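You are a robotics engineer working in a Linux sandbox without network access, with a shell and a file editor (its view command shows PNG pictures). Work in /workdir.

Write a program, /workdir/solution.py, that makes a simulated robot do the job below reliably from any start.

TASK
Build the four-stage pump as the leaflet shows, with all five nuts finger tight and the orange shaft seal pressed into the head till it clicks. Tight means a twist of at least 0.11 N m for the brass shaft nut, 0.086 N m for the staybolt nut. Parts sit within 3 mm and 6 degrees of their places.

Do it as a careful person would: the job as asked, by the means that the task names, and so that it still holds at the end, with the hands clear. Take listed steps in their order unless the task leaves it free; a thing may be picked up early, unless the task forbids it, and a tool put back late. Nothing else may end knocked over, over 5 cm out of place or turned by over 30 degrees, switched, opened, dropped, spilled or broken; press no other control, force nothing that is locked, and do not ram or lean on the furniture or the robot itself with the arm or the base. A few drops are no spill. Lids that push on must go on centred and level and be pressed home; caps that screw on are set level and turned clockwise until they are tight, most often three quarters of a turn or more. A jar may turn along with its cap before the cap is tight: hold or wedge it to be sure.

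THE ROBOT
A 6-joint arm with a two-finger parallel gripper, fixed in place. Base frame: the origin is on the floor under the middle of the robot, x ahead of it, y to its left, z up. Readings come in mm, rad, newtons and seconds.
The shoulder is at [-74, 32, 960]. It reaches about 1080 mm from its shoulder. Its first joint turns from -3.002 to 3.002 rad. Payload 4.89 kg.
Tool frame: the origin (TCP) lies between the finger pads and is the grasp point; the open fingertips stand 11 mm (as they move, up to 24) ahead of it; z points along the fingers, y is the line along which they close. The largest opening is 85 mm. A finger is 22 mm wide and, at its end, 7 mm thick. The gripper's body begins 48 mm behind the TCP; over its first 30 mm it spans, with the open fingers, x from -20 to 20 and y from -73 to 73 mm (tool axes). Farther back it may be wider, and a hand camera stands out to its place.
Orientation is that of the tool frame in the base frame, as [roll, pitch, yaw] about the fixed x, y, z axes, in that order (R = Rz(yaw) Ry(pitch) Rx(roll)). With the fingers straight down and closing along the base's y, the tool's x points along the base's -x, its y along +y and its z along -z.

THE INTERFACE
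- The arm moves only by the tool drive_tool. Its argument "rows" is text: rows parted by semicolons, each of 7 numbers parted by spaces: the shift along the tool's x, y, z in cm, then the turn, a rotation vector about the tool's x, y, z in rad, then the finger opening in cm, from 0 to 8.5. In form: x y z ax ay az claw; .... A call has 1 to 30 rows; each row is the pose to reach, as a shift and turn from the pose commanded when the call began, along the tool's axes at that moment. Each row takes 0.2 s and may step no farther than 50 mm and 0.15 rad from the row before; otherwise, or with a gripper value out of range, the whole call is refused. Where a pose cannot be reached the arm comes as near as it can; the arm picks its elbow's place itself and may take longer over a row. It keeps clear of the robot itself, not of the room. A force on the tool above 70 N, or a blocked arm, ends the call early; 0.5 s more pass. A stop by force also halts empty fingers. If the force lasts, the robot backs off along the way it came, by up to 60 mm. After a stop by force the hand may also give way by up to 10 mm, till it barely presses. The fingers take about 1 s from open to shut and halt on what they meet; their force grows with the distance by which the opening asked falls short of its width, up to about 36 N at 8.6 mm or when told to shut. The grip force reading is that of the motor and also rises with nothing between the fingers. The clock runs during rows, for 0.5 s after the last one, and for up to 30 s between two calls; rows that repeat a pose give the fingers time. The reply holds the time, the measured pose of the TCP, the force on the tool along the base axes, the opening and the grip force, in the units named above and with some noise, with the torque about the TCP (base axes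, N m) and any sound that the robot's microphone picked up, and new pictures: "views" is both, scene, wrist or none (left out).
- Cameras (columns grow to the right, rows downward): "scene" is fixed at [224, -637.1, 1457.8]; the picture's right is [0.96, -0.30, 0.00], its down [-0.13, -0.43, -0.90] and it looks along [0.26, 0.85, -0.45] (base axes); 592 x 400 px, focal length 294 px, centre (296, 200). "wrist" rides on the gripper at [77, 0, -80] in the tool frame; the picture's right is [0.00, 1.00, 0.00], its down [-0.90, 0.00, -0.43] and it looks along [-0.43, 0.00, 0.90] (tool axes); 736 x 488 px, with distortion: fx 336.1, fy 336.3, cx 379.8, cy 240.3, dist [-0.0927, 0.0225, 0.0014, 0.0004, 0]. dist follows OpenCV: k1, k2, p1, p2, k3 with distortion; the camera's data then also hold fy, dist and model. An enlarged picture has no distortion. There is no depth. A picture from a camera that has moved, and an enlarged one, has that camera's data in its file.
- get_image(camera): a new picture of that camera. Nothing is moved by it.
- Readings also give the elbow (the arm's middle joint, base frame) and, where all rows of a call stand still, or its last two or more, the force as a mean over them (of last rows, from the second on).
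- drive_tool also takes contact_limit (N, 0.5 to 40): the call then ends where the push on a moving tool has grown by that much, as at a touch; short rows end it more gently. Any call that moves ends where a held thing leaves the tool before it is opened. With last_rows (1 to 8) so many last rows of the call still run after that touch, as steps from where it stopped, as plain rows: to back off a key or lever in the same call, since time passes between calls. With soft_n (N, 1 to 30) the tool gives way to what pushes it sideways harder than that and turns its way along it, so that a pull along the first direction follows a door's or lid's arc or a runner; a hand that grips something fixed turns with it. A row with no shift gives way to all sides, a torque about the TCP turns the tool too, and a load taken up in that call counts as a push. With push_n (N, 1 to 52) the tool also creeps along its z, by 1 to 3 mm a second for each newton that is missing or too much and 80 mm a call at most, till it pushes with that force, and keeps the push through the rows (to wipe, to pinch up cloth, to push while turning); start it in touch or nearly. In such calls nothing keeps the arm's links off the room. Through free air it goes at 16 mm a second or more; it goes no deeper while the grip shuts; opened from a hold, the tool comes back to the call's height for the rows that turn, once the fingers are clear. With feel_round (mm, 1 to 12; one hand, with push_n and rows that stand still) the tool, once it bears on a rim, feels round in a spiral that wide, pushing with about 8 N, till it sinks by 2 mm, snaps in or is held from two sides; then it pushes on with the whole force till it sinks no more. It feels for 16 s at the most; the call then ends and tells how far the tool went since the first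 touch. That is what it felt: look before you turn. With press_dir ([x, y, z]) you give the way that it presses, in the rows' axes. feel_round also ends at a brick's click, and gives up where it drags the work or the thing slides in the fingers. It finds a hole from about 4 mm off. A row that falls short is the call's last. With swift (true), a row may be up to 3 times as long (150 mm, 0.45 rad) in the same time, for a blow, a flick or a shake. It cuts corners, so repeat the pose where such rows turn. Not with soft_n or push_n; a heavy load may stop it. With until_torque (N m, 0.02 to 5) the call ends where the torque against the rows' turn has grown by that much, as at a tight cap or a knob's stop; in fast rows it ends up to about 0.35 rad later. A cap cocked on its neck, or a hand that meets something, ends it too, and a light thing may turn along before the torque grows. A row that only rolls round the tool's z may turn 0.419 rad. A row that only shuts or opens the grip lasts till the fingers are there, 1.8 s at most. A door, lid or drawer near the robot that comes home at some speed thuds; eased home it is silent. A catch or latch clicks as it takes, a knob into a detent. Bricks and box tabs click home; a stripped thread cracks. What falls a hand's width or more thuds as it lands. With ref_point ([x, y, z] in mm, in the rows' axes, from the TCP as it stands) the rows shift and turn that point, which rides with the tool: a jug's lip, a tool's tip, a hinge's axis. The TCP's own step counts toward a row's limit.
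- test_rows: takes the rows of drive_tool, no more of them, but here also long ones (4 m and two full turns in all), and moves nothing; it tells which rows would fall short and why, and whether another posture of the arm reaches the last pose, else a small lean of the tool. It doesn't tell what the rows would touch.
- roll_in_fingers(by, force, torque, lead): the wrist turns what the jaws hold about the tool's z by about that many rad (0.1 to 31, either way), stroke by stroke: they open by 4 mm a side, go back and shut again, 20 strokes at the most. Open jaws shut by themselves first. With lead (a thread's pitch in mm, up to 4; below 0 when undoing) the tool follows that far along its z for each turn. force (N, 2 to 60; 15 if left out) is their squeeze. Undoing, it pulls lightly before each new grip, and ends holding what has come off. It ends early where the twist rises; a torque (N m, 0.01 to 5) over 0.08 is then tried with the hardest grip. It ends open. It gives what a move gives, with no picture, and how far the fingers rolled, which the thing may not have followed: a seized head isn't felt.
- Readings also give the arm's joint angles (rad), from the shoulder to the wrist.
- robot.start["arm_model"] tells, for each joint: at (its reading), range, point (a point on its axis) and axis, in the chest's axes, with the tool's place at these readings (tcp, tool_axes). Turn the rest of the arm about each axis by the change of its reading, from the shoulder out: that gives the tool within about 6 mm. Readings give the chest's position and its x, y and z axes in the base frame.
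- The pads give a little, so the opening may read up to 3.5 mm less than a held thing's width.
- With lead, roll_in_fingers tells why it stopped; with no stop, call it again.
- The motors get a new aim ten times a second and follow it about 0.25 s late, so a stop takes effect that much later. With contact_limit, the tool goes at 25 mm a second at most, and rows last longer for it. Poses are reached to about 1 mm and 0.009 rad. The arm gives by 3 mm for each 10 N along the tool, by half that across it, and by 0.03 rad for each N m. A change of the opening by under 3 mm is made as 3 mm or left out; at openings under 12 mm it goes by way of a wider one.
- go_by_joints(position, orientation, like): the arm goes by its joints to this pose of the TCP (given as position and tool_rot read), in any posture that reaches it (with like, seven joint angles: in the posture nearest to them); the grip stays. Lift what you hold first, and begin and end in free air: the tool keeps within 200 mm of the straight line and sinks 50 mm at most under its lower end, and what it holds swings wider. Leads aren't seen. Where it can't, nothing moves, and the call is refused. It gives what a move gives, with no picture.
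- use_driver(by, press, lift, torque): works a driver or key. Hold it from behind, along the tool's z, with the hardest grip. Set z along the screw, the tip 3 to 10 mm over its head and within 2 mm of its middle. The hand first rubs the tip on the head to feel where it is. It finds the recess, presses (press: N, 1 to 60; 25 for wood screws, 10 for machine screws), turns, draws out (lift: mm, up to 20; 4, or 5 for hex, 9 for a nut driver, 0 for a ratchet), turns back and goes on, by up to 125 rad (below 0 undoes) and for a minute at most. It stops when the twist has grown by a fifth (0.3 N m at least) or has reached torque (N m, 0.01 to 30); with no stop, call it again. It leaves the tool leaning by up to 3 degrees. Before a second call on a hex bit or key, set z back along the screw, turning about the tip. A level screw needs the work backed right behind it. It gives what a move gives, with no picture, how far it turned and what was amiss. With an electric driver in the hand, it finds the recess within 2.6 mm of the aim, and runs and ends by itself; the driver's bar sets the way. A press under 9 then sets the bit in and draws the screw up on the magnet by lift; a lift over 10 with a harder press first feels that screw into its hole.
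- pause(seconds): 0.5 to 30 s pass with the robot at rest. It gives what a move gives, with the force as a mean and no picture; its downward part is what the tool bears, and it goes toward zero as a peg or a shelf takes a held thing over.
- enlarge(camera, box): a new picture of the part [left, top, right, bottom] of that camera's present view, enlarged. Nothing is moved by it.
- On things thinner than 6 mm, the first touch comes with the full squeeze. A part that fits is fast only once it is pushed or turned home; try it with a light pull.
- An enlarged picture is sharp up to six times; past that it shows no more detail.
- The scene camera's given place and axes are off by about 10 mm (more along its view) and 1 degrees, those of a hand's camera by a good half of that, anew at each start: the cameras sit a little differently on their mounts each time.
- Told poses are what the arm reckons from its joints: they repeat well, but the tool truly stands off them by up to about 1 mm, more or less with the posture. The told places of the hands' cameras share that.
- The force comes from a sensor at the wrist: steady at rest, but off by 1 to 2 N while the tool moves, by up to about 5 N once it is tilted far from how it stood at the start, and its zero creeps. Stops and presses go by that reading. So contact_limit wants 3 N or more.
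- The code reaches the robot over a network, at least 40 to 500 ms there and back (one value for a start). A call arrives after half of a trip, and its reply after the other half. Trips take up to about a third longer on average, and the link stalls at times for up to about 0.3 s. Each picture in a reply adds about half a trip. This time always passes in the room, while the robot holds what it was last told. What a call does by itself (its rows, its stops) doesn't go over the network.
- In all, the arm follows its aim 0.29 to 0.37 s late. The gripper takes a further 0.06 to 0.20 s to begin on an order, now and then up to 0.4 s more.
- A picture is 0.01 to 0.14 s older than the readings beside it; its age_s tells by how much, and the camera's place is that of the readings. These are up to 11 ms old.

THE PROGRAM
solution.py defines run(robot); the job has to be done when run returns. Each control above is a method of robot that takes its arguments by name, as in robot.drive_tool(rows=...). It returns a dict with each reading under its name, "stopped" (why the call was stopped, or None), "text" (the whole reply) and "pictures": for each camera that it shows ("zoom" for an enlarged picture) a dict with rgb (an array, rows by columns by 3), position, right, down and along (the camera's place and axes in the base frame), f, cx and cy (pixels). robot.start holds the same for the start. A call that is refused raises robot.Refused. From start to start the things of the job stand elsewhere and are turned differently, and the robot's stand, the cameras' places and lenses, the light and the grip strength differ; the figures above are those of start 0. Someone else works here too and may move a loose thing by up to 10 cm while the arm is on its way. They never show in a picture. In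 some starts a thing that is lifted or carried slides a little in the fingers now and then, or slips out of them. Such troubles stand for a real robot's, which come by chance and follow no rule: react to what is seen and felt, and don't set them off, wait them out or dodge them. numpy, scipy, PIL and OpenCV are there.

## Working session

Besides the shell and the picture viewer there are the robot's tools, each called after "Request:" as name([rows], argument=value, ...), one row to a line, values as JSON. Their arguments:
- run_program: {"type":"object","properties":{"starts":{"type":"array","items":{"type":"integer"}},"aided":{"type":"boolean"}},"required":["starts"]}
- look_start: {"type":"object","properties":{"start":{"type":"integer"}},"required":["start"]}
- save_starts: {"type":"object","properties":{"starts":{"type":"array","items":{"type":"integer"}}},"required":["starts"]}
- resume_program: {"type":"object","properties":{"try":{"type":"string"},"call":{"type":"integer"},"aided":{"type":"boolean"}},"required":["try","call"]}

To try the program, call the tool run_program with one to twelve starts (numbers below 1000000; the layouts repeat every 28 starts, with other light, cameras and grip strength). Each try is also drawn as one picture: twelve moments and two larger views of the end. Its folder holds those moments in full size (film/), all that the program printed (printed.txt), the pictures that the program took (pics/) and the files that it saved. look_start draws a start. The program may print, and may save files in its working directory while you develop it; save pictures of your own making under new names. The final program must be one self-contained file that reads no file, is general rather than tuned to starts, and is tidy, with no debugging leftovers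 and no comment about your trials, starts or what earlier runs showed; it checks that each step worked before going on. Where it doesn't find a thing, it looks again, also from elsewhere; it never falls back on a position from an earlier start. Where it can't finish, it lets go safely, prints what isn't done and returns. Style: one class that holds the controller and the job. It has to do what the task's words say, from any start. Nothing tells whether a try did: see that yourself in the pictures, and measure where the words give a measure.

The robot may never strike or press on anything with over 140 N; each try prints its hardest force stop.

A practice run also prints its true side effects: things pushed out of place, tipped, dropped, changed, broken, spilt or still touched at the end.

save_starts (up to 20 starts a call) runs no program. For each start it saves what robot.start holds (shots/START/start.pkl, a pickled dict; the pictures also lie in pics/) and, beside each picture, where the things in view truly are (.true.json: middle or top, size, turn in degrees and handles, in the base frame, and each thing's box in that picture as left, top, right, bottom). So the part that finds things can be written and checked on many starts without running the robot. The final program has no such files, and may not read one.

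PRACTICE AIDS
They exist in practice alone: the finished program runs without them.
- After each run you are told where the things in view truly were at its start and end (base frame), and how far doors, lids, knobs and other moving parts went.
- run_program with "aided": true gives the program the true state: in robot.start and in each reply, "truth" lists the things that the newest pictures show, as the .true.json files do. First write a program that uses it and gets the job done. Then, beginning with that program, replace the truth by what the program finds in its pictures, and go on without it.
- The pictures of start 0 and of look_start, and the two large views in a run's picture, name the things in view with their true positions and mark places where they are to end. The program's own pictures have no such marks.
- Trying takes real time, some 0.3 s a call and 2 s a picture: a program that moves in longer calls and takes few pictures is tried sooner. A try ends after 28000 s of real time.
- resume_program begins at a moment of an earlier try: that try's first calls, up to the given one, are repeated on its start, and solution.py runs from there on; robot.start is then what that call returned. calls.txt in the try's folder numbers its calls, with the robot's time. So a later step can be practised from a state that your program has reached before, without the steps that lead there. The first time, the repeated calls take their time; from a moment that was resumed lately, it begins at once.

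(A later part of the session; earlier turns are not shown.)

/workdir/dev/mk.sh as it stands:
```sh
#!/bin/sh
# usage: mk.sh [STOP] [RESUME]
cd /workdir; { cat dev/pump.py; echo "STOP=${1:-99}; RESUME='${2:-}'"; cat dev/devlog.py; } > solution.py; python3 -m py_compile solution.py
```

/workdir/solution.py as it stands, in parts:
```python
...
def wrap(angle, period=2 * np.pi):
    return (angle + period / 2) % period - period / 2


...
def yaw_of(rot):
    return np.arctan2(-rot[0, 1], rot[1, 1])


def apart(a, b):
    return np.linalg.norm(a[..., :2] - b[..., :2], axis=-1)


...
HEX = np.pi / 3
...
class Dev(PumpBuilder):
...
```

Request:
resume_program(try="055_start6", call=293, aided=true)

```text
start 6: the program ran to its end; ended at 906 s after 39 calls; force stops 0; side effects: none; picture: runs/056_start6/film.png
truly, at the start (base frame, mm): stage chamber middle [76.0, 770.0, 753.0], turned -117.0 degrees; stage impeller middle [668.0, 236.0, 746.0], turned 157.0 degrees; stage chamber middle [396.0, 942.0, 753.0], turned -3.0 degrees; stage impeller middle [343.0, 447.0, 746.0], turned 103.0 degrees; spacer sleeve middle [526.0, 648.0, 745.0], turned 121.0 degrees; stage chamber middle [329.0, 827.0, 753.0], turned -49.0 degrees; stage impeller middle [783.0, 371.0, 746.0], turned 22.0 degrees; spacer sleeve middle [410.0, 748.0, 745.0], turned 145.0 degrees; stage chamber middle [253.0, 652.0, 753.0], turned -108.0 degrees; stage impeller middle [537.0, 360.0, 746.0], turned 8.0 degrees; outer jacket middle [99.0, 911.0, 786.0], turned 43.0 degrees; pump head middle [840.0, 253.0, 752.0], turned -62.0 degrees; brass shaft nut middle [295.0, 560.0, 745.0], turned -173.0 degrees; orange shaft seal middle [473.0, 701.0, 745.0], turned -47.0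 degrees; staybolt nut middle [558.0, 758.0, 745.0], turned 162.0 degrees; staybolt nut middle [609.0, 300.0, 745.0], turned 48.0 degrees
truly, at the end (base frame, mm): stage chamber middle [434.0, 576.0, 818.0], turned -147.0 degrees; stage chamber middle [434.0, 576.0, 862.0], turned -8.0 degrees; stage chamber middle [434.0, 577.0, 840.0], turned -66.0 degrees; stage impeller middle [435.0, 576.0, 862.0], turned 69.0 degrees; stage chamber middle [435.0, 576.0, 796.0], turned -122.0 degrees; outer jacket middle [99.0, 911.0, 786.0], turned 43.0 degrees; brass shaft nut middle [435.0, 576.0, 873.0], turned 104.0 degrees; orange shaft seal middle [473.0, 701.0, 745.0], turned -47.0 degrees; staybolt nut middle [558.0, 758.0, 745.0], turned 162.0 degrees; staybolt nut middle [609.0, 300.0, 745.0], turned 48.0 degrees; staybolt nut middle [651.0, 459.0, 745.0], turned 28.0 degrees; staybolt nut middle [585.0, 673.0, 745.0], turned -51.0 degrees; leaflet middle [781.0, 760.0, 873.0], turned -47.0 degrees
IMPELLERS +0 +0 +1 +3 nut -175 -> -2 -4 -5 -6 nut 104
Stopped: checked. Not done: jacket, head, staybolt nut, staybolt nut, staybolt nut, staybolt nut, seal.
[] 1:18
```

```bash
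cd /workdir; grep "roll_\|PROVE" runs/056_start6/log.txt | cut -c1-220; cat > dev/exp.py <<'E'

def _yaws(s):
    r=s.robot.get_image(camera='wrist'); T=r['truth']; T=T.get('things',[]) if isinstance(T,dict) else T
    T=sorted((t for t in T if apart(np.array(t['centre']),s.base)<8 and ('nut' in t['name'] or 'imp' in t['name'])),key=lambda t:t['centre'][2])
    return ' '.join('%+d'%round(float(np.degrees(wrap(np.radians(t['yaw'])-s.yaw-HEX/2,HEX)))) if 'imp' in t['name'] else 'nut %d'%t['yaw'] for t in T)
def _wrap(name):
    f=getattr(Dev,name)
    def g(s,*a):
        r=f(s,*a); print(name,a[1:] if name!='reach_nut' else '',s.reply.get('fingers rolled',''),'tool %.1f'%np.degrees(wrap(yaw_of(s.rot)-s.yaw)),_yaws(s)); return r
    setattr(Dev,name,g)
for n in ('roll','prove_nut','reach_nut'): _wrap(n)
def _install(s,name,seat):
    if name!='shaft nut': raise LookupError('checked')
Dev.install=_install
E
sh dev/mk.sh 12 /workdir/runs/055_start6/state11.pkl; cat dev/exp.py >> solution.py; python3 -m py_compile solution.py
```

```text
   7  776.0     roll_ {'by': 15, 'lead': 1.75, 'torque': 0.12} [434.7 576.7 896.7] F [0.2, 0.0, 1.0] w 29.1 fingers rolled: 0.332 | strokes: 2 | stopped: the twist at the wrist rose to the torque asked for
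  14  800.6     roll_ {'by': 15, 'lead': 1.75, 'torque': 0.3} [434.6 576.5 896.7] F [-0.3, -0.5, 0.8] w 29.1 fingers rolled: 0.454 | strokes: 2 | stopped: the twist at the wrist rose to the torque asked for
  21  825.6     roll_ {'by': 15, 'lead': 1.75, 'torque': 0.4} [434.4 576.4 894.7] F [-0.1, -0.4, 0.0] w 30.0 fingers rolled: 4.154 | strokes: 8 | stopped: the twist at the wrist rose to the torque asked for
  36  903.9 PROVE 0.17 True [0.19]
```

Request:
resume_program(try="055_start6", call=293, aided=true)

```text
start 6: the program ran to its end; ended at 912 s after 51 calls; force stops 0; side effects: none; picture: runs/057_start6/film.png
truly, at the start (base frame, mm): stage chamber middle [76.0, 770.0, 753.0], turned -117.0 degrees; stage impeller middle [668.0, 236.0, 746.0], turned 157.0 degrees; stage chamber middle [396.0, 942.0, 753.0], turned -3.0 degrees; stage impeller middle [343.0, 447.0, 746.0], turned 103.0 degrees; spacer sleeve middle [526.0, 648.0, 745.0], turned 121.0 degrees; stage chamber middle [329.0, 827.0, 753.0], turned -49.0 degrees; stage impeller middle [783.0, 371.0, 746.0], turned 22.0 degrees; spacer sleeve middle [410.0, 748.0, 745.0], turned 145.0 degrees; stage chamber middle [253.0, 652.0, 753.0], turned -108.0 degrees; stage impeller middle [537.0, 360.0, 746.0], turned 8.0 degrees; outer jacket middle [99.0, 911.0, 786.0], turned 43.0 degrees; pump head middle [840.0, 253.0, 752.0], turned -62.0 degrees; brass shaft nut middle [295.0, 560.0, 745.0], turned -173.0 degrees; orange shaft seal middle [473.0, 701.0, 745.0], turned -47.0 degrees; staybolt nut middle [558.0, 758.0, 745.0], turned 162.0 degrees; staybolt nut middle [609.0, 300.0, 745.0], turned 48.0 degrees
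truly, at the end (base frame, mm): stage chamber middle [434.0, 576.0, 818.0], turned -147.0 degrees; stage chamber middle [434.0, 576.0, 862.0], turned -8.0 degrees; stage chamber middle [434.0, 577.0, 840.0], turned -66.0 degrees; stage impeller middle [435.0, 576.0, 862.0], turned 69.0 degrees; stage chamber middle [435.0, 576.0, 796.0], turned -122.0 degrees; outer jacket middle [99.0, 911.0, 786.0], turned 43.0 degrees; brass shaft nut middle [435.0, 576.0, 873.0], turned 103.0 degrees; orange shaft seal middle [473.0, 701.0, 745.0], turned -47.0 degrees; staybolt nut middle [609.0, 300.0, 745.0], turned 48.0 degrees; staybolt nut middle [651.0, 459.0, 745.0], turned 28.0 degrees; staybolt nut middle [585.0, 673.0, 745.0], turned -51.0 degrees; leaflet middle [781.0, 760.0, 873.0], turned -47.0 degrees
reach_nut   tool 20.1 +3 nut -175
roll (15, 0.12) 0.332 tool -14.2 +2 nut 151
reach_nut   tool -15.8 +2 nut 151
roll (15, 0.3) 0.454 tool 13.6 +0 nut 118
reach_nut   tool 12.1 +0 nut 118
roll (15, 0.4) 4.136 tool 46.3 -5 nut 105
reach_nut   tool -0.3 -5 nut 105
prove_nut (0.17, 0.17)  tool -3.7 -6 nut 103
Stopped: checked. Not done: jacket, head, staybolt nut, staybolt nut, staybolt nut, staybolt nut, seal.
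[] 2:23
```

```bash
cd /workdir && wc -l dev/pump.py && sed -n 1,330p dev/pump.py
```

```text
1068 dev/pump.py
"""Builds the four-stage pump. Lengths are in mm, angles in rad, poses in the base frame.

The hand camera is calibrated on the pump base, the loose parts are found by their edges, and each
is picked up, measured in the fingers, put on and checked. A part's place is the middle of its underside.
"""
from itertools import product
from types import SimpleNamespace as Record

import cv2
import numpy as np
from scipy.ndimage import maximum_filter, maximum_filter1d
from scipy.optimize import least_squares
from scipy.spatial import Delaunay
from scipy.spatial.transform import Rotation

EYE = np.eye(3)
UP = EYE[2]


def turn(vector):
    return Rotation.from_rotvec(vector).as_matrix()


def turn_of(matrix):
    return Rotation.from_matrix(matrix).as_rotvec()


def wrap(angle, period=2 * np.pi):
    return (angle + period / 2) % period - period / 2


def upright(yaw, lean=0.0):
    """Tool pointing down, its camera on the side opposite to yaw; lean tips the fingers toward yaw."""
    return turn(UP * yaw) @ np.diag([-1.0, 1.0, -1.0]) @ turn([0, -lean, 0])


def yaw_of(rot):
    return np.arctan2(-rot[0, 1], rot[1, 1])


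def apart(a, b):
    return np.linalg.norm(a[..., :2] - b[..., :2], axis=-1)


def square(half, step, height=0.0):
    g = np.arange(-round(half / step), round(half / step) + 1) * step
    x, y = np.meshgrid(g, g)
    return np.stack([x, y, np.full(x.shape, height)], -1)


def ring(radius, height, count=36, at=(0, 0)):
    a = (np.arange(count) + 0.5) * 2 * np.pi / count
    return np.stack([np.cos(a), np.sin(a), 0 * a], 1) * radius + [*at, height]


def circle(radius, height, sign, count=36, at=(0, 0)):
    """Edge samples (point, way to the bright side); sign 1 is bright inside."""
    return np.hstack([ring(radius, height, count, at), ring(-sign, 0, count)])


def flats(apothems, height, sign, length, count, phase=0.0):
    """Edge samples on the sides of a polygon; at phase 0 the first side faces +y."""
    rows = []
    for k, apothem in enumerate(apothems):
        rot = turn(UP * (phase + 2 * np.pi * k / len(apothems)))
        rows += [[*rot @ [x, apothem, height], *-sign * rot[:, 1]] for x in np.linspace(-length / 2, length / 2, count)]
    return np.array(rows)


def part_kind(edges, radius, height, width, depth, early, cell, period=0.0, spin=0.175, offset=0.0, lead=0.0,
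              channels=(0, 1, 2), light=(-9, 9), warmth=(-0.3, 0.3)):
    """A kind of part.

    width: the opening that holds it; depth: the fingertips' height over its underside; offset: the grip's
    distance from its axis; early: how far above its seat the carrying ends; cell, spin: steps of the search
    in a picture; period: its symmetry; lead: its thread's pitch; light, warmth: its tint against the bench.
    """
    return Record(edges=np.vstack(edges), radius=radius, height=height, width=width, depth=depth, early=early, cell=cell,
                  period=period, yaws=np.arange(0, period, spin) if period else np.zeros(1), offset=offset, lead=lead,
                  channels=list(channels), light=light, warmth=warmth)


HEX = np.pi / 3
CORNERS = [(40, 40), (-40, 40), (40, -40), (-40, -40)]
SPIGOT = np.vstack([circle(38.35, 46.9, 1, 48), circle(35.5, 46.9, -1, 48)])
BASE = np.vstack([SPIGOT, *(circle(3.75, 153.5, 1, 16, at) for at in CORNERS), circle(3.2, 170.8, 1, 16),
                  flats([75.1, 80.1] * 2, 8.9, -1, 130, 14)])
BOSS = np.vstack([circle(19.1, 24.5, 1), circle(13.15, 24.5, -1)])
KINDS = {
    "head": part_kind([BOSS, flats([51.25] * 4, 10.8, 1, 80, 10), *(circle(6.25, 10.8, -1, 12, at) for at in CORNERS)],
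                      radius=70, height=25, width=40, depth=14, early=0, cell=0.7, period=np.pi / 2, spin=0.03,
                      channels=[2], warmth=(-9, -0.2)),
    "jacket": part_kind([circle(41.9, 91.1, 1, 48), circle(40.8, 91.1, -1, 48)],
                        radius=43, height=91, width=3.6, depth=75, early=17, cell=0.6, offset=41.8, warmth=(-0.5, 0.5)),
    "chamber": part_kind([circle(37.65, 24.4, 1, 48), circle(35.85, 24.4, -1, 48), circle(11.25, 3, -1)],
                         radius=38, height=25, width=76, depth=7, early=0, cell=0.7, warmth=(-0.5, 0.5)),
    "impeller": part_kind([flats([6.75] * 6, 11.7, -1, 6, 6, HEX / 2), circle(9.85, 11.7, 1), circle(28.25, 2.2, 1, 48)],
                          radius=29, height=12, width=56.7, depth=1, early=19, cell=0.6, period=HEX, warmth=(0.05, 9)),
    "seal": part_kind([circle(11.2, 10, 1), circle(5.7, 10, -1)],
                      radius=12, height=10, width=23.9, depth=3, early=5, cell=0.5, channels=[0], warmth=(0.6, 9)),
    "shaft nut": part_kind([flats([8.85] * 6, 11, 1, 8, 6), circle(7.0, 11, -1)],
                           radius=11, height=11, width=18.7, depth=2, early=10.4, cell=0.5, period=HEX, lead=1.75,
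                           warmth=(0.18, 9)),
    "sleeve": part_kind([circle(9.5, 10, 1), circle(8.15, 10, -1)],
                        radius=10.5, height=10, width=20.8, depth=2, early=0, cell=0.45, light=(-9, -0.2)),
    "staybolt nut": part_kind([flats([7.85] * 6, 9.6, 1, 7, 6), circle(6.05, 9.6, -1)],
                              radius=10, height=10, width=16.9, depth=2, early=8, cell=0.5, period=HEX, lead=1.5,
                              light=(-0.7, 9)),
}
STAGE = [("chamber", 43.5), ("impeller", 50), ("sleeve", 62)]
STEPS = ([(name, (0, 0, height + 22 * stage)) for stage in range(4) for name, height in STAGE][:-1]
         + [("shaft nut", (0, 0, 128)), ("jacket", (0, 0, 43.5)), ("head", (0, 0, 133))]
         + [("staybolt nut", (*CORNERS[k], 144)) for k in (0, 3, 1, 2)] + [("seal", (0, 0, 153))])
STATIONS = [(0, 30), (-340, 30), (340, 30), (-170, 150), (170, 150), (-170, -90), (170, -90),
            (-520, 150), (520, 150), (-520, -90), (520, -90)]
SHAFT_TOP = 171
OVERHEAD = SHAFT_TOP + 45  # the fingers clear the pump at this height
NUT_DRAG = 0.06  # the shaft nut turns the impeller under it clockwise by about this much, within its play
ROLL_TORQUES = 0.12, 0.3, 0.4  # by round; a rolled nut holds about half of this
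PROOF_TWISTS = 0.17, 0.16, 0.16, 0.16, 0.15, 0.14, 0.13  # by round; a weak grip is pried open by the higher ones
FULL_TWIST = 0.22  # for a nut that the others will ease again
TIP_OVER = 0.7  # a ring on its rim falls flat from this lean
USUAL_BENCH = 740.0
CAMERA_AT = np.array([77.0, 0.0, -80.0])
WRIST_BACK, WRIST_ASIDE, ARM_LINK, ARM_REACH = 242, 136, 408, 913
MAP_HALF, MAP_CELL = 900, 2


def fingertip(opening):
    """How far the fingertips stand ahead of the TCP."""
    return np.sqrt(57.15 ** 2 - (opening / 2 - 5.2) ** 2) - 32.2


def hand_outline(opening):
    """Points on the fingers, their links, the gripper's body and the camera, in tool axes."""
    tip, half = fingertip(opening), opening / 2
    levels = [(tip, 11, half, half + 7.5), (tip - 6, 11, half, half + 13.5), (tip - 34, 13, half, half + 15),
              (tip - 42, 15, half, half + 32), (-48, 19, 0, 55 + 0.22 * opening), (-68, 20, 0, 64 + 0.11 * opening)]
    points = [(x, side * y, z) for z, wide, inner, outer in levels for x in (-wide, 0, wide) for side in (-1, 1)
              for y in np.linspace(inner, outer, int((outer - inner) / 9) + 2)]
    points += [(x, y, -80) for x in (-54, -46, 70, 77, 84, 91, 98) for y in range(-14, 15, 7)] + [(98, 0, -100), (54, 0, -105)]
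    return np.vstack([points, *(ring(39, z, 32) for z in (-92, -120, -150, -180))])


def gaps(points, blocks):
    """How far each point lies beside and above each block (x, y, yaw, half length, half width, rounding, top)."""
    local = ((points[:, 0] + 1j * points[:, 1])[:, None] - blocks[:, 0] - 1j * blocks[:, 1]) * np.exp(-1j * blocks[:, 2])
    along, across = abs(local.real) - blocks[:, 3], abs(local.imag) - blocks[:, 4]
    beside = np.hypot(np.maximum(along, 0), np.maximum(across, 0)) + np.minimum(np.maximum(along, across), 0)
    return beside - blocks[:, 5], points[:, 2:] - blocks[:, 6]


def project(view, points):
    q = (points - view.at) @ view.axes
    return q[..., :2] / np.maximum(q[..., 2:], 1) * view.f + view.centre


def sample(image, pixels):
    """Picture values at these pixels, NaN outside."""
    flat = pixels.reshape(-1, 2).astype(np.float32)
    padded = np.resize(flat, (-(-len(flat) // 1024), 1024, 2))
    values = cv2.remap(image, padded, None, cv2.INTER_LINEAR, borderValue=(np.nan,) * 4)
    return values.reshape(-1, *image.shape[2:])[:len(flat)].reshape(pixels.shape[:-1] + image.shape[2:])


def in_channels(view, kind):
    return Record(**{**vars(view), "rgb": view.rgb[..., kind.channels]})


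def edges_seen(view, kind, rot, place):
    """A kind's edges; for a dark part also its outline against the lighter ground, as seen from this camera."""
    if kind.light[1] > 0:
        return kind.edges
    outline = circle(kind.radius, 1, -1, 48)
    outline[outline[:, 3:] @ rot.T @ (view.at - place) < 0, 2] = kind.height - 1
    return np.vstack([kind.edges, outline])


def brightness(view, place, blur):
    """Log brightness, blurred by so many mm at this place."""
    sigma = max(0.6, blur * view.f / max((place - view.at) @ view.axes[:, 2], 50))
    return np.log(cv2.GaussianBlur(view.rgb.mean(-1), (0, 0), sigma) + 12)


def match(view, edges, rot, centre, half, step, yaws=(0,)):
    """How well the edges fit for each shift in the model's plane: scores, places, yaws."""
    image = brightness(view, centre, 0.6 * step)
    n = round(half / step)
    scores = np.zeros((len(yaws), 2 * n + 1, 2 * n + 1), np.float32)
    for height in np.unique(edges[:, 2]):
        level = edges[edges[:, 2] == height]
        m = int(np.hypot(level[:, 0], level[:, 1]).max() / step) + 2
        flat = sample(image, project(view, square((n + m) * step, step, height) @ rot.T + centre))
        slope = np.dstack(np.gradient(flat)[::-1])
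        slope = np.nan_to_num(slope / np.sqrt((slope ** 2).sum(-1, keepdims=True) + 0.05 ** 2))
        for k, yaw in enumerate(yaws):
            spin = turn(UP * yaw)[:2, :2]
            cells = np.rint(level[:, :2] @ spin.T / step).astype(int) + m
            kernel = np.zeros((2 * m + 1, 2 * m + 1, 2), np.float32)
            np.add.at(kernel, (cells[:, 1], cells[:, 0]), level[:, 3:5] @ spin.T)
            scores[k] += cv2.matchTemplate(slope, kernel, cv2.TM_CCORR)
    return scores.max(0) / len(edges), square(n * step, step) @ rot.T + centre, np.asarray(yaws)[scores.argmax(0)]


def best_match(view, edges, starts, half, step, yaws=(0,)):
    """The best of match() over several (rot, centre) starts: score, rot, place."""
    best = (-1, None, None)
    for rot, centre in starts:
        scores, places, angles = match(view, edges, rot, centre, half, step, yaws)
        i = np.unravel_index(scores.argmax(), scores.shape)
        if scores[i] > best[0]:
            best = (scores[i], rot @ turn(UP * angles[i]), places[i])
    return best


def trace(view, edges, rot, place, span):
    """For each edge sample the sight ray (camera axes) of the picture's edge near it, and its weight."""
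    points, normals = edges[:, :3] @ rot.T + place, edges[:, 3:] @ rot.T
    steps = np.linspace(-span, span, 21)
    gap = max(span / 5, 0.8 * np.linalg.norm(place - view.at) / view.f)
    image = brightness(view, place, 0.6 * gap)
    ahead, behind = (sample(image, project(view, points[:, None] + normals[:, None] * (steps + side)[:, None]))
                     for side in (gap, -gap))
    rise = np.nan_to_num(ahead - behind)
    peaks = np.zeros(rise.shape, bool)
    peaks[:, 1:-1] = (rise[:, 1:-1] > rise[:, :-2]) & (rise[:, 1:-1] >= rise[:, 2:]) & (rise[:, 1:-1] > 0)
    merit = peaks * rise / np.hypot(rise, 0.15) * (1 - 0.6 * (steps / span) ** 2)
    rows, k = np.arange(len(edges)), np.clip(merit.argmax(1), 1, 19)
    a, b, c = (rise[rows, k + j] for j in (-1, 0, 1))
    shift = steps[k] + np.clip(0.5 * (c - a) / np.maximum(2 * b - a - c, 1e-6), -1, 1) * span / 10
    rays = (points + normals * shift[:, None] - view.at) @ view.axes
    return rays, np.maximum(merit[rows, k], 0)


def misfit(at, axes, edges, rot, place, rays):
    """Distances between the model's edges and the sight rays."""
    across = np.cross(np.cross(edges[:, 3:], UP) @ rot.T, rays @ axes.T)
    return ((edges[:, :3] @ rot.T + place - at) * across).sum(1) / np.linalg.norm(across, axis=1)


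def softened(errors, weights, scale):
    return errors / scale / (1 + (errors / scale) ** 2) ** 0.35 * weights


def refine(view, edges, rot, place, leeway, spans, axes=EYE):
    """Fit a pose to the picture; leeway is the expected error of its shifts along and turns about these axes."""
    leeway, x = np.array(leeway, float), np.zeros(6)

    def pose(x):
        return turn(axes @ (x[3:] * leeway[3:])) @ rot, place + axes @ (x[:3] * leeway[:3])

    def errors(x):
        return np.r_[softened(misfit(view.at, view.axes, edges, *pose(x), rays), weights, span / 5), x]

    for span in spans:
        rays, weights = trace(view, edges, *pose(x), span)
        weights = weights * np.sqrt(40 / len(edges))
        x = least_squares(errors, x, method="lm", max_nfev=150).x
    return trace(view, edges, *pose(x), spans[-1])[1].mean(), *pose(x)


def bore_turn(view, rot, place):
    """How far an impeller's hexagonal bore is turned from this pose, by the directions of its edges."""
    cells = square(8.4, 0.15, 11.7)
    down, right = np.gradient(sample(brightness(view, place, 0.15), project(view, cells @ rot.T + place)))
    slope, spoke = np.nan_to_num(right + 1j * down), cells[..., 0] + 1j * cells[..., 1]
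    on_bore = (abs(abs(spoke) - 7.2) < 1.2) & (abs(np.cos(np.angle(slope) - np.angle(spoke))) > 0.8)
    weights = on_bore * abs(slope) ** 2 / (abs(slope) ** 2 + 0.04 ** 2)
    return np.angle((weights * np.exp(6j * np.angle(slope))).sum()) / 6


def fit_part(view, kind, starts, half, yaws, leeway, axes=EYE):
    """Search for a part round these starts and fit its pose: score, rot, place."""
    view, edges = in_channels(view, kind), edges_seen(view, kind, *starts[0])
    score, rot, place = best_match(view, edges, starts, half, kind.cell, yaws)
    _, rot, place = refine(view, edges, rot, place, np.array(leeway) * [1, 1, 1, 1, 1, kind.period > 0], (1.0, 0.5), axes)
    if kind is KINDS["impeller"]:
        rot = rot @ turn(UP * bore_turn(view, rot, place))
    return score, rot, place


def tint_suits(view, kind, place):
    """Whether the thing at this place differs from its surroundings as this kind does."""
    inside = np.vstack([ring(share * min(kind.radius, 43), kind.height) for share in (0.6, 0.72, 0.85)])
    inside, around = (np.log(sample(view.rgb, project(view, points + place)) + 8)
                      for points in (inside, ring(kind.radius + 9, 0)))
    inside, around = (values[~np.isnan(values[:, 0])] for values in (inside, around))
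    if not len(inside) or not len(around):
        return False
    tint = inside - np.median(around, 0)
    light, warmth = np.median(tint.mean(1)), np.percentile(tint[:, 0] - tint[:, 2], 75)
    return kind.light[0] < light < kind.light[1] and kind.warmth[0] < warmth < kind.warmth[1]


def spot_parts(view, name, bench):
    """Places on the bench where the picture may show this kind of part, with their scores."""
    kind = KINDS[name]
    sight = view.axes @ np.r_[(np.array(view.rgb.shape[1::-1]) / 2 - view.centre) / view.f, 1]
    centre = view.at + sight * (bench + kind.height - view.at[2]) / sight[2] - kind.height * UP
    edges, yaws = (BOSS, (0,)) if name == "head" else (edges_seen(view, kind, EYE, centre), kind.yaws)
    scores, places, _ = match(in_channels(view, kind), edges, EYE, centre, 165, kind.cell, yaws)
    peaks = (scores == maximum_filter(scores, 31)) & (scores > (0.24 if name in ("sleeve", "jacket") else 0.4))
    return [(score, name, place) for score, place in zip(scores[peaks], places[peaks]) if tint_suits(view, kind, place)]


def ring_mean(image, inner, outer, step):
    distance = np.linalg.norm(square(outer, step), axis=-1)
    kernel = ((distance >= inner) & (distance <= outer)).astype(np.float32)
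    return cv2.filter2D(image, -1, kernel / kernel.sum())


def spot_base(view, bench):
    """The score and place of what looks most like a bright ring on a blue block."""
    places = square(650, 2) + [*(view.at + 500 * view.axes[:, 2])[:2], bench]
    rgb = np.nan_to_num(sample(view.rgb, project(view, places + 46 * UP)))
    blue = np.clip(((rgb[..., 2] - rgb[..., 0]) / (rgb.sum(-1) + 30) - 0.06) / 0.08, 0, 1)
    red = np.log(rgb[..., 0] + 20)
    ridge = np.tanh(np.maximum(cv2.GaussianBlur(red, (0, 0), 0.6) - cv2.medianBlur(red, 5), 0) / 0.15)
    scores = (ring_mean(blue, 14, 31, 2) * ring_mean(blue, 42, 50, 2)
              * (ring_mean(ridge, 35, 38.6, 2) - ring_mean(ridge, 24, 32, 2)))
    i = np.unravel_index(scores.argmax(), scores.shape)
    return scores[i], places[i]


def bare_patch(view, places, near, steepest=0.035):
    """Which of these map cells belong to the plain, unbroken surface that fills most of the near ones."""
    shade = np.log(sample(cv2.GaussianBlur(view.rgb, (0, 0), 1.0), project(view, places)) + 12)
    plain = np.hypot(*np.gradient(shade, axis=(0, 1))).max(-1) < steepest
    labels = cv2.connectedComponents(cv2.erode(plain.astype(np.uint8), np.ones((3, 3), np.uint8)), connectivity=4)[1]
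    return labels == 1 + np.bincount(labels[near], minlength=2)[1:].argmax()
```

```bash
cd /workdir && sed -n 330,720p dev/pump.py
```

```text
    return labels == 1 + np.bincount(labels[near], minlength=2)[1:].argmax()


def islands(view, places, near, least, most):
    """The middle of each thing of such a size that lies alone on the bench, and the yaw of its shorter side."""
    bare = bare_patch(view, places, near, steepest=0.1)
    for outline in cv2.findContours(bare.astype(np.uint8), cv2.RETR_LIST, cv2.CHAIN_APPROX_SIMPLE)[0]:
        rows, columns = outline[:, 0, 1], outline[:, 0, 0]
        middle, sides, degrees = cv2.minAreaRect(places[rows, columns, :2].astype(np.float32))
        if least < min(sides) and max(sides) < most and near[rows, columns].any():
            yield middle, np.radians(degrees + 90 * (sides[0] > sides[1]))


def distance_from(cells):
    return cv2.distanceTransform((~cells).astype(np.uint8), cv2.DIST_L2, 5) * MAP_CELL


class PumpBuilder:
    """The controller and the job. A RuntimeError is a setback that is tried again; a LookupError ends the job."""

    def __init__(self, robot):
        self.robot = robot
        self.steps, self.on_pump, self.capped, self.clicked = list(STEPS), False, False, False
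        start = robot.start
        self.read(start)
        self.aim = self.position, self.rot
        self.opening = min(start["gripper_width"], 85.0)
        self.shoulder = np.array(start["chest position"]) + start["arm_model"]["point"][0]
        lens = start["pictures"]["wrist"]
        self.lens = Record(f=lens["f"], centre=np.array([lens["cx"], lens["cy"]]), size=lens["rgb"].shape[1::-1],
                           axes=self.rot.T @ np.array([lens["right"], lens["down"], lens["along"]]).T)
        self.mount_error = np.zeros(6)
        self.base, self.yaw = None, 0.0
        self.bare = np.zeros(square(MAP_HALF, MAP_CELL).shape[:2], bool)
        self.bench_cells, self.scenery, self.specks, self.finds = np.zeros((0, 3)), [], [], []
        self.parts, self.held, self.last_seen = [], None, None

    # Moving

    def read(self, reply):
        self.reply = reply
        self.clicked |= "snap" in reply["text"]
        self.position = np.array(reply["position"], float)
        self.rot = Rotation.from_euler("xyz", reply["tool_rot"]).as_matrix()
        return reply

    def polar(self, point):
        x, y = point[:2] - self.shoulder[:2]
        return np.hypot(x, y), np.arctan2(y, x)

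    def at_polar(self, radius, azimuth, height):
        return np.array([*self.shoulder[:2] + radius * np.array([np.cos(azimuth), np.sin(azimuth)]), height])

    def heading(self, point):
        """The direction of the arm's plane with the wrist over this point."""
        radius, azimuth = self.polar(point)
        return azimuth - np.arcsin(min(WRIST_ASIDE / radius, 1))

    def overreach(self, place, rot):
        return np.linalg.norm(place - WRIST_BACK * rot[:, 2] - self.shoulder) - ARM_REACH

    def rows(self, poses):
        (place, rot), swing, rows = self.aim, np.zeros(3), []
        for p, r in poses:
            short = turn_of(rot.T @ r)
            long = short * (1 - 2 * np.pi / max(np.linalg.norm(short), 1e-6))
            swing = short if np.linalg.norm(short - swing) <= np.linalg.norm(long - swing) else long
            rows.append(" ".join(f"{v:.5f}" for v in [*(p - place) @ rot / 10, *swing, self.opening / 10]))
        return ";".join(rows)

    def drive(self, waypoints, step=45.0, rest=1, **options):
        """Go through the poses in straight legs; False if the robot stopped on the way."""
        poses, (place, rot) = [], self.aim
        for p, r in waypoints:
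            swing = turn_of(rot.T @ r)
            count = int(max(np.linalg.norm(p - place) / step, np.linalg.norm(swing) / 0.135)) + 1
            poses += [(place + (p - place) * k / count, rot @ turn(swing * k / count)) for k in range(1, count + 1)]
            place, rot = p, r
        for first in range(0, len(poses), 24):
            batch = poses[first:first + 24]
            place, rot = batch[-1]
            reply = self.read(self.robot.drive_tool(rows=self.rows(batch + batch[-1:] * rest), **options))
            arrived = not reply["stopped"] and np.linalg.norm(place - self.position) < 8
            if arrived:
                self.aim = (place + self.position) / 2, turn(0.3 * turn_of(self.rot @ rot.T)) @ rot
            else:
                self.aim = self.position, self.rot
            self.check_hold()
            if not arrived:
                return False
        return True

    def settle(self, place, rot):
        """Close in on a pose nearby."""
        for _ in range(3):
            self.drive([(place, rot)])
            if apart(place, self.position) < 0.4:
                break

    def grip(self, opening):
        self.opening = opening
        self.read(self.robot.drive_tool(rows=self.rows([self.aim] * 3)))

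    def rise(self, height, step=45.0):
        if height > self.position[2]:
            self.drive([(np.r_[self.aim[0][:2], height], self.aim[1])], step)

    def arc(self, goal, rot):
        """Poses from here to the goal, swung round the robot's column with the wrist kept unwound."""
        (radius, azimuth), (new_radius, new_azimuth) = self.polar(self.position), self.polar(goal)
        joints, heading = self.reply["joint angles"], self.heading(goal)
        wound = joints[0] - joints[-1]
        yaw, new_yaw = wound + wrap(yaw_of(self.rot) - wound), heading + wrap(yaw_of(rot) - heading)
        tilt, new_tilt = turn_of(upright(yaw).T @ self.rot), turn_of(upright(new_yaw).T @ rot)
        count = int(max(apart(goal, self.position) / 36, abs(new_yaw - yaw) / 0.12)) + 1
        mixed = np.linspace([radius, azimuth, self.position[2], yaw, *tilt],
                            [new_radius, new_azimuth, goal[2], new_yaw, *new_tilt], count + 1)
        return [(self.at_polar(*m[:3]), upright(m[3]) @ turn(m[4:])) for m in mixed]

    def blocks(self, without=None):
        """All that stands on the bench, as blocks for gaps()."""
        (x, y, bench), yaw = self.base, self.yaw
        tower = (52, 52, 0, bench + 156) if self.capped else (0, 0, 44, bench + 135)
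        blocks = [(x, y, yaw, 75, 80, 0, bench + 9), (x, y, yaw, 52, 52, 0, bench + 47), (x, y, yaw, 16, 77, 0, bench + 45),
                  (x, y, yaw, *tower), (x, y, 0, 0, 0, 7, bench + SHAFT_TOP)]
        blocks += [(*self.on_base((*at, 0))[:2], 0, 0, 0, 5, bench + 154) for at in CORNERS]
        blocks += [(*self.on_base((*np.sign(at) * [68, 63], 0))[:2], 0, 0, 0, 8, bench + 16) for at in CORNERS]
        for part in self.others(without):
            if part.name == "head":
                blocks += [(*part.place[:2], part.yaw, 44, 44, 8, bench + 11), (*part.place[:2], 0, 0, 0, 20, bench + 25)]
            else:
                blocks.append((*part.place[:2], 0, 0, 0, part.kind.radius, bench + part.kind.height))
        return np.array(blocks + [block for block in self.scenery
                                  if not without or apart(np.array(block), without.place) > without.kind.radius + 12])

    def body(self, place, rot, outline):
        """The tool's outline at this pose, with the undersides of the wrist's housings and of the forearm."""
        wrist = place - WRIST_BACK * rot[:, 2]
        right = turn(UP * self.heading(wrist)) @ [0, -1, 0]
        inward = np.cross(rot[:, 2], right) / np.linalg.norm(np.cross(rot[:, 2], right))
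        corner = wrist + 100 * inward
        forearm = corner + 127 * right
        bend = np.sqrt(max(ARM_LINK ** 2 - np.linalg.norm(forearm - self.shoulder) ** 2 / 4, 0))
        elbow = (forearm + self.shoulder) / 2 + 0.8 * bend * UP
        legs = [(wrist, corner + 30 * inward), (corner, forearm + 30 * right), (forearm, (forearm + 2 * elbow) / 3)]
        spine = np.vstack([np.linspace(a, b, 9) for a, b in legs])
        underside = np.vstack([ring(70 * np.sin(a), -70 * np.cos(a), count) for a, count in ((0.2, 4), (0.6, 10), (1.05, 14))])
        return np.vstack([outline @ rot.T + place, *(spine[:, None] + underside)])

    def clearance(self, place, rot, opening, blocks):
        points = self.body(place, rot, hand_outline(opening))
        near = np.maximum(*gaps(points[::17], blocks)).min(0) < 90
        return np.maximum(*gaps(points, blocks[near])).min(initial=90)

    def route(self, goal, rot):
        """The arc to the goal, raised over whatever hand or load would come near, and leaning where the arm is short."""
        outline, floor, blocks = hand_outline(self.opening), 110, self.blocks()
        if self.held:
            radius, floor = self.held.kind.radius, 35
            load = np.vstack([ring(radius, 0, 16), ring(radius / 2, 0, 8)]) @ self.held.rot.T + self.held.place
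            outline = np.vstack([hand_outline(self.held.kind.width), load])
        poses, heights = self.arc(goal, rot), []
        for place, r in poses:
            points = self.body(place, r, outline)
            beside, above = gaps(points, blocks)
            lift = np.max(14 - above[beside < 20], initial=self.base[2] + floor - points[:, 2].min())
            heights.append(max(place[2] + lift, min(goal[2], self.position[2])))
        poses = [(np.r_[p[:2], z], r) for (p, r), z in zip(poses, maximum_filter1d(heights, 3))] + [(goal, rot)]
        return [(p, turn(turn(UP * self.polar(p)[1]) @ [0, -max(self.overreach(p, r), 0) / 225, 0]) @ r) for p, r in poses]

    def travel(self, goal, rot):
        if not self.drive(self.route(goal, rot), 36.0 if self.held else 45.0):
            raise RuntimeError("the arm was stopped on its way")

    # Seeing

    def camera(self, at, axes):
        return at + axes @ self.mount_error[:3], axes @ turn(self.mount_error[3:])

    def look(self, points=None):
        """A picture of the hand camera, enlarged to hold these points."""
        size = np.array(self.lens.size)
        low, high = np.zeros(2), size
        if points is not None:
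            at, axes = self.camera(self.position + self.rot @ CAMERA_AT, self.rot @ self.lens.axes)
            pixels = project(Record(at=at, axes=axes, f=self.lens.f, centre=self.lens.centre), points)
            extent = size * np.clip((np.ptp(pixels, axis=0) / size).max(), 1 / 6, 1)
            low = np.clip((pixels.min(0) + pixels.max(0) - extent) / 2, 0, size - extent)
            high = low + extent
        picture = self.robot.enlarge(camera="wrist", box=[int(v) for v in (*low, *high)])["pictures"]["zoom"]
        told = np.array(picture["position"], float), np.array([picture[k] for k in ("right", "down", "along")]).T
        at, axes = self.camera(*told)
        return Record(rgb=picture["rgb"].astype(np.float32), told=told, at=at, axes=axes, f=picture["f"],
                      centre=np.array([picture["cx"], picture["cy"]]))

    def look_at_part(self, kind, place, margin=12, above=0):
        return self.look(np.vstack([ring(kind.radius + margin, z) for z in (max(kind.height - 25, 0), kind.height + above)]) + place)

    def look_at_base(self, place, margin):
        return self.look(np.vstack([ring(85 + margin, 8), ring(62 + margin, 153)]) + place)

    def base_rot(self):
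        """The base's axes: x along its ports, y away from the robot."""
        return turn(UP * (self.yaw - np.pi / 2))

    def on_base(self, points):
        return np.asarray(points) @ self.base_rot().T + self.base

    def find_base(self):
        radius, azimuth = self.polar(self.position)
        for swing in (0, 0.6, -0.6, 1.2, -1.2):
            self.drive(self.arc(self.at_polar(radius, azimuth + swing, USUAL_BENCH + 400), upright(azimuth + swing)))
            view = self.look()
            score, place = max((spot_base(view, USUAL_BENCH + rise) for rise in (-40, -20, 0, 20, 40)), key=lambda s: s[0])
            if score > 0.12 and self.measure_base(place) and self.calibrate():
                return
        raise LookupError("the pump base was not found")

    def measure_base(self, place):
        azimuth = self.polar(place)[1]
        self.drive(self.arc(place + 330 * UP, upright(azimuth)))
        view = self.look_at_base(place, 45)
        _, _, place = best_match(view, SPIGOT, [(EYE, place + rise * UP) for rise in range(-48, 49, 8)], 60, 1.2)
        sight = place + 46 * UP - view.at
        starts = [(EYE, place + sight / sight[2] * rise) for rise in (-8, -4, 0, 4, 8)]
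        _, rot, place = best_match(view, BASE, starts, 3, 1.2, np.arange(0, np.pi / 2, 0.03))
        score, rot, self.base = max((refine(view, BASE, rot @ turn(UP * quarter), place, [5, 5, 5, .01, .01, .05], (3, 1.5, 0.8))
                                     for quarter in (0, np.pi / 2)), key=lambda fit: fit[0])
        self.yaw = azimuth + wrap(yaw_of(rot) + np.pi / 2 - azimuth, np.pi)
        return score > 0.5

    def calibrate(self):
        """Fit the camera's true place on the hand and the base's pose to pictures from several sides."""
        azimuth, views = self.polar(self.base)[1], []

        def errors(x):
            self.mount_error, self.base, self.yaw = x[:6], x[6:9], x[9]
            misses = [softened(misfit(*self.camera(*told), BASE, self.base_rot(), self.base, rays), 0.3 * weights, 0.5)
                      for told, rays, weights in views]
            return np.concatenate([*misses, x[:3] / 5, x[3:6] / 0.01])

        for swing, lean in [(1.0, 0), (2.0, 0), (1.2, 0.3), (0, -0.45), (-1.2, 0.3), (-2.2, 0), (-1.1, 0), (0, 0)]:
            rot = upright(azimuth + swing, lean)
            self.drive(self.arc(self.base + 150 * UP - 95 * rot[:, 2], rot), rest=2)
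            view = self.look_at_base(self.base, 10)
            _, rot, place = best_match(view, BASE, [(self.base_rot(), self.base + rise * UP) for rise in (-3, 0, 3)], 16, 1.0)
            score, rot, place = refine(view, BASE, rot, place, [3, 3, 3, .01, .01, .01], (3, 1.5, 0.8))
            if score > 0.4:
                views.append((view.told, *trace(view, BASE, rot, place, 0.8)))
                errors(least_squares(errors, np.r_[self.mount_error, self.base, self.yaw], x_scale="jac").x)
        return len(views) >= 5

    def missing(self):
        return [name for name in KINDS if sum(part.name == name for part in self.parts) < sum(step[0] == name for step in self.steps)]

    def survey(self, swing=0.0):
        """Search the bench until all the parts that are still needed are known, first where one was last seen."""
        stations, self.specks = list(self.on_base([(*station, 0) for station in STATIONS])), []
        if self.last_seen is not None:
            stations.insert(0, np.r_[self.last_seen[:2], self.base[2]])
            self.last_seen = None
        for station in stations:
            names = self.missing()
            if not names:
                return
            azimuth = self.polar(station)[1] + swing
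            radius, bearing = self.polar(station + 90 * upright(azimuth)[:, 0])
            self.opening = 85.0
            self.travel(self.at_polar(np.clip(radius, 380, 780), bearing, self.base[2] + 360), upright(azimuth))
            self.map_bench(station)
            leads = []
            for corner in ring(152, 0, 4):
                view = self.look((ring(190, 0, 4) + corner) @ turn(UP * azimuth).T + station)
                leads += [lead for name in names for lead in spot_parts(view, name, self.base[2])]
            tried = []
            for _, name, place in sorted(leads, key=lambda lead: (-max(KINDS[lead[1]].radius, 12), -lead[0])):
                taken = any(apart(part.place, place) < max(part.kind.radius, 15) for part in self.parts
                            if part.kind.radius + 3 > KINDS[name].radius)
                on_pump = (abs((place - self.base) @ self.base_rot())[:2] < [80, 75]).all()
                if not taken and not on_pump and not any(other == name and apart(at, place) < 5 for other, at in tried):
                    tried.append((name, place))
                    self.identify(name, place)

    def identify(self, name, place):
        """Take a close picture of a lead and list the part that it shows, if any."""
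        radius = KINDS[name].radius
        view = self.look_at_part(KINDS[name], place)
        fits = [(*fit_part(view, kind, [(EYE, place)], 4, kind.yaws, [1, 1, 1, 0, 0, .05]), other) for other, kind in KINDS.items()
                if abs(kind.radius - radius) < 3 and tint_suits(view, kind, place)]
        score, rot, place, name = max(fits, key=lambda fit: fit[0], default=(0, None, None, None))
        if score > (0.42 if name == "sleeve" else 0.5):
            self.parts = [part for part in self.parts if apart(part.place, place) > radius]
            self.parts.append(Record(name=name, kind=KINDS[name], place=np.r_[place[:2], self.base[2]], yaw=yaw_of(rot), foiled=[]))
            self.finds.append(place)

    def map_bench(self, station):
        """Extend the map of the bench top; a wide patch behind the pump that isn't bare is the leaflet, leaning back."""
        cells = square(MAP_HALF, MAP_CELL)
        view, places = self.look(), self.on_base(cells)
        near = apart(places, station) < 160
        self.bare |= bare_patch(view, places, near)
        self.specks += [np.r_[middle, self.base[2]] for middle, _ in islands(view, places, near, 18, 55)]
        covered = ~self.bare & (distance_from(distance_from(self.bare) > 100) < 140)
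        self.bench_cells = places[::5, ::5][distance_from(covered)[::5, ::5] > 90]
        behind = np.cumsum(covered & (cells[..., 1] > 130), 0) * MAP_CELL
        tops = np.dstack([places[..., :2], self.base[2] + 5 + 2.5 * behind])[::8, ::8]
        standing = (covered & (behind > 0) & (behind < 110))[::8, ::8]
        self.scenery = [(x, y, self.yaw, 8, 8, 0, top) for x, y, top in tops[standing]]

    def sight(self, part):
        """Measure a listed part anew from where the hand is."""
        view = self.look_at_part(part.kind, part.place)
        score, rot, place = fit_part(view, part.kind, [(turn(UP * part.yaw), part.place)], 5, part.kind.yaws, [1, 1, .1, 0, 0, .05])
        if score < 0.38:
            self.parts, self.last_seen = self.others(part), part.place
            raise RuntimeError(f"the {part.name} isn't where it was")
        part.place = np.r_[place[:2], self.base[2]]
        part.yaw += wrap(yaw_of(rot) - part.yaw, part.kind.period or 2 * np.pi)

    def others(self, part):
        return [other for other in self.parts if other is not part]

    # Picking up and setting down

    def grasp_pose(self, part, grasp):
        kind, yaw, lean = part.kind, part.yaw + grasp.swing, grasp.lean
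        tips = [grasp.ahead, kind.offset, kind.depth * np.cos(lean) + 11 * abs(np.sin(lean))]
        rot = upright(yaw, lean)
        return part.place + turn(UP * yaw) @ tips - rot[:, 2] * fingertip(kind.width), rot

    def hover_pose(self, part, grasp):
        place, rot = self.grasp_pose(part, grasp)
        return place + (112 - part.kind.depth) * UP, rot

    def choose_grasp(self, part):
        """The best way to take a part; it is direct if the part can go on the pump without a second grip."""
        kind, options = part.kind, []
        for k, lean, ahead in product(range(36), np.arange(-4, 5) * 0.15, range(-6, 7, 3)):
            aligned = kind.period != HEX or k % 6 == 0
            grasp = Record(part=part, swing=k * np.pi / 18, lean=lean, ahead=ahead, direct=aligned and lean == ahead == 0)
            place, rot = self.grasp_pose(part, grasp)
            wound = abs(wrap(yaw_of(rot) - self.heading(place)))
            foiled = sum(0.1 / (0.1 + np.linalg.norm(turn_of(rot.T @ tried))) for tried in part.foiled)
            grasp.cost = (40 * (not grasp.direct) + 10 * (not aligned) + 40 * abs(lean) + 3 * wound + 60 * foiled
                          + 2 * abs(ahead - np.clip(20 * lean, -6, 6)))
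            covered = kind.height - kind.depth - (11 - ahead * np.sign(lean)) * np.tan(abs(lean))
            if wound < 2.9 and covered > 3 and self.overreach(place, rot) < 0:
                options.append(grasp)
        blocks, best = self.blocks(without=part), Record(part=part, cost=np.inf)
        for grasp in sorted(options, key=lambda option: option.cost):
            if grasp.cost >= best.cost:
                break
            place, rot = self.grasp_pose(part, grasp)
            penalties = {}
            for slack, penalty in ((7, 0), (3.5, 5)):
                opening = min(kind.width + 2 * slack + 2, 85)
                clear = self.clearance(place, rot, opening, blocks)
                penalties[opening] = penalty + 6 * max(6 - clear, 0) + 100 * (clear < 2.5) + 100 * (clear < 0)
            grasp.opening = min(penalties, key=penalties.get)
            grasp.cost += penalties[grasp.opening]
            if grasp.cost < best.cost and self.reachable(self.route(*self.hover_pose(part, grasp)) + [(place, rot)]):
                best = grasp
        return best

    def reachable(self, poses):
        poses = poses[::-len(poses) // 28][::-1]
        return "fall short" not in self.robot.test_rows(rows=self.rows(poses))["text"]

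    def pick(self, grasp):
        """Look at the part again from above, then take it."""
        part = grasp.part
        if grasp.cost == np.inf:
            raise LookupError(f"the {part.name} is out of reach")
        self.opening = grasp.opening
        self.travel(*self.hover_pose(part, grasp))
        self.sight(part)
        place, rot = self.grasp_pose(part, grasp)
        part.foiled.append(rot)
        if not self.take(part, place, rot):
            self.last_seen = part.place
            raise RuntimeError(f"the grip missed the {part.name}")
        self.held.tries = 3 * grasp.direct

    def take(self, part, place, rot):
        """Go down to this pose, grip the part and lift it; False if the fingers don't stop at its width."""
        kind, opening = part.kind, self.opening
        if not self.drive([(place + 60 * UP * (kind.height < 50) + 25 * UP, rot), (place, rot)], contact_limit=6):
            if self.position[2] > place[2] + 2:
                raise RuntimeError(f"the fingers were stopped above the {part.name}")
        if apart(place, self.position) > 1:
            self.drive([(place, rot)])
```

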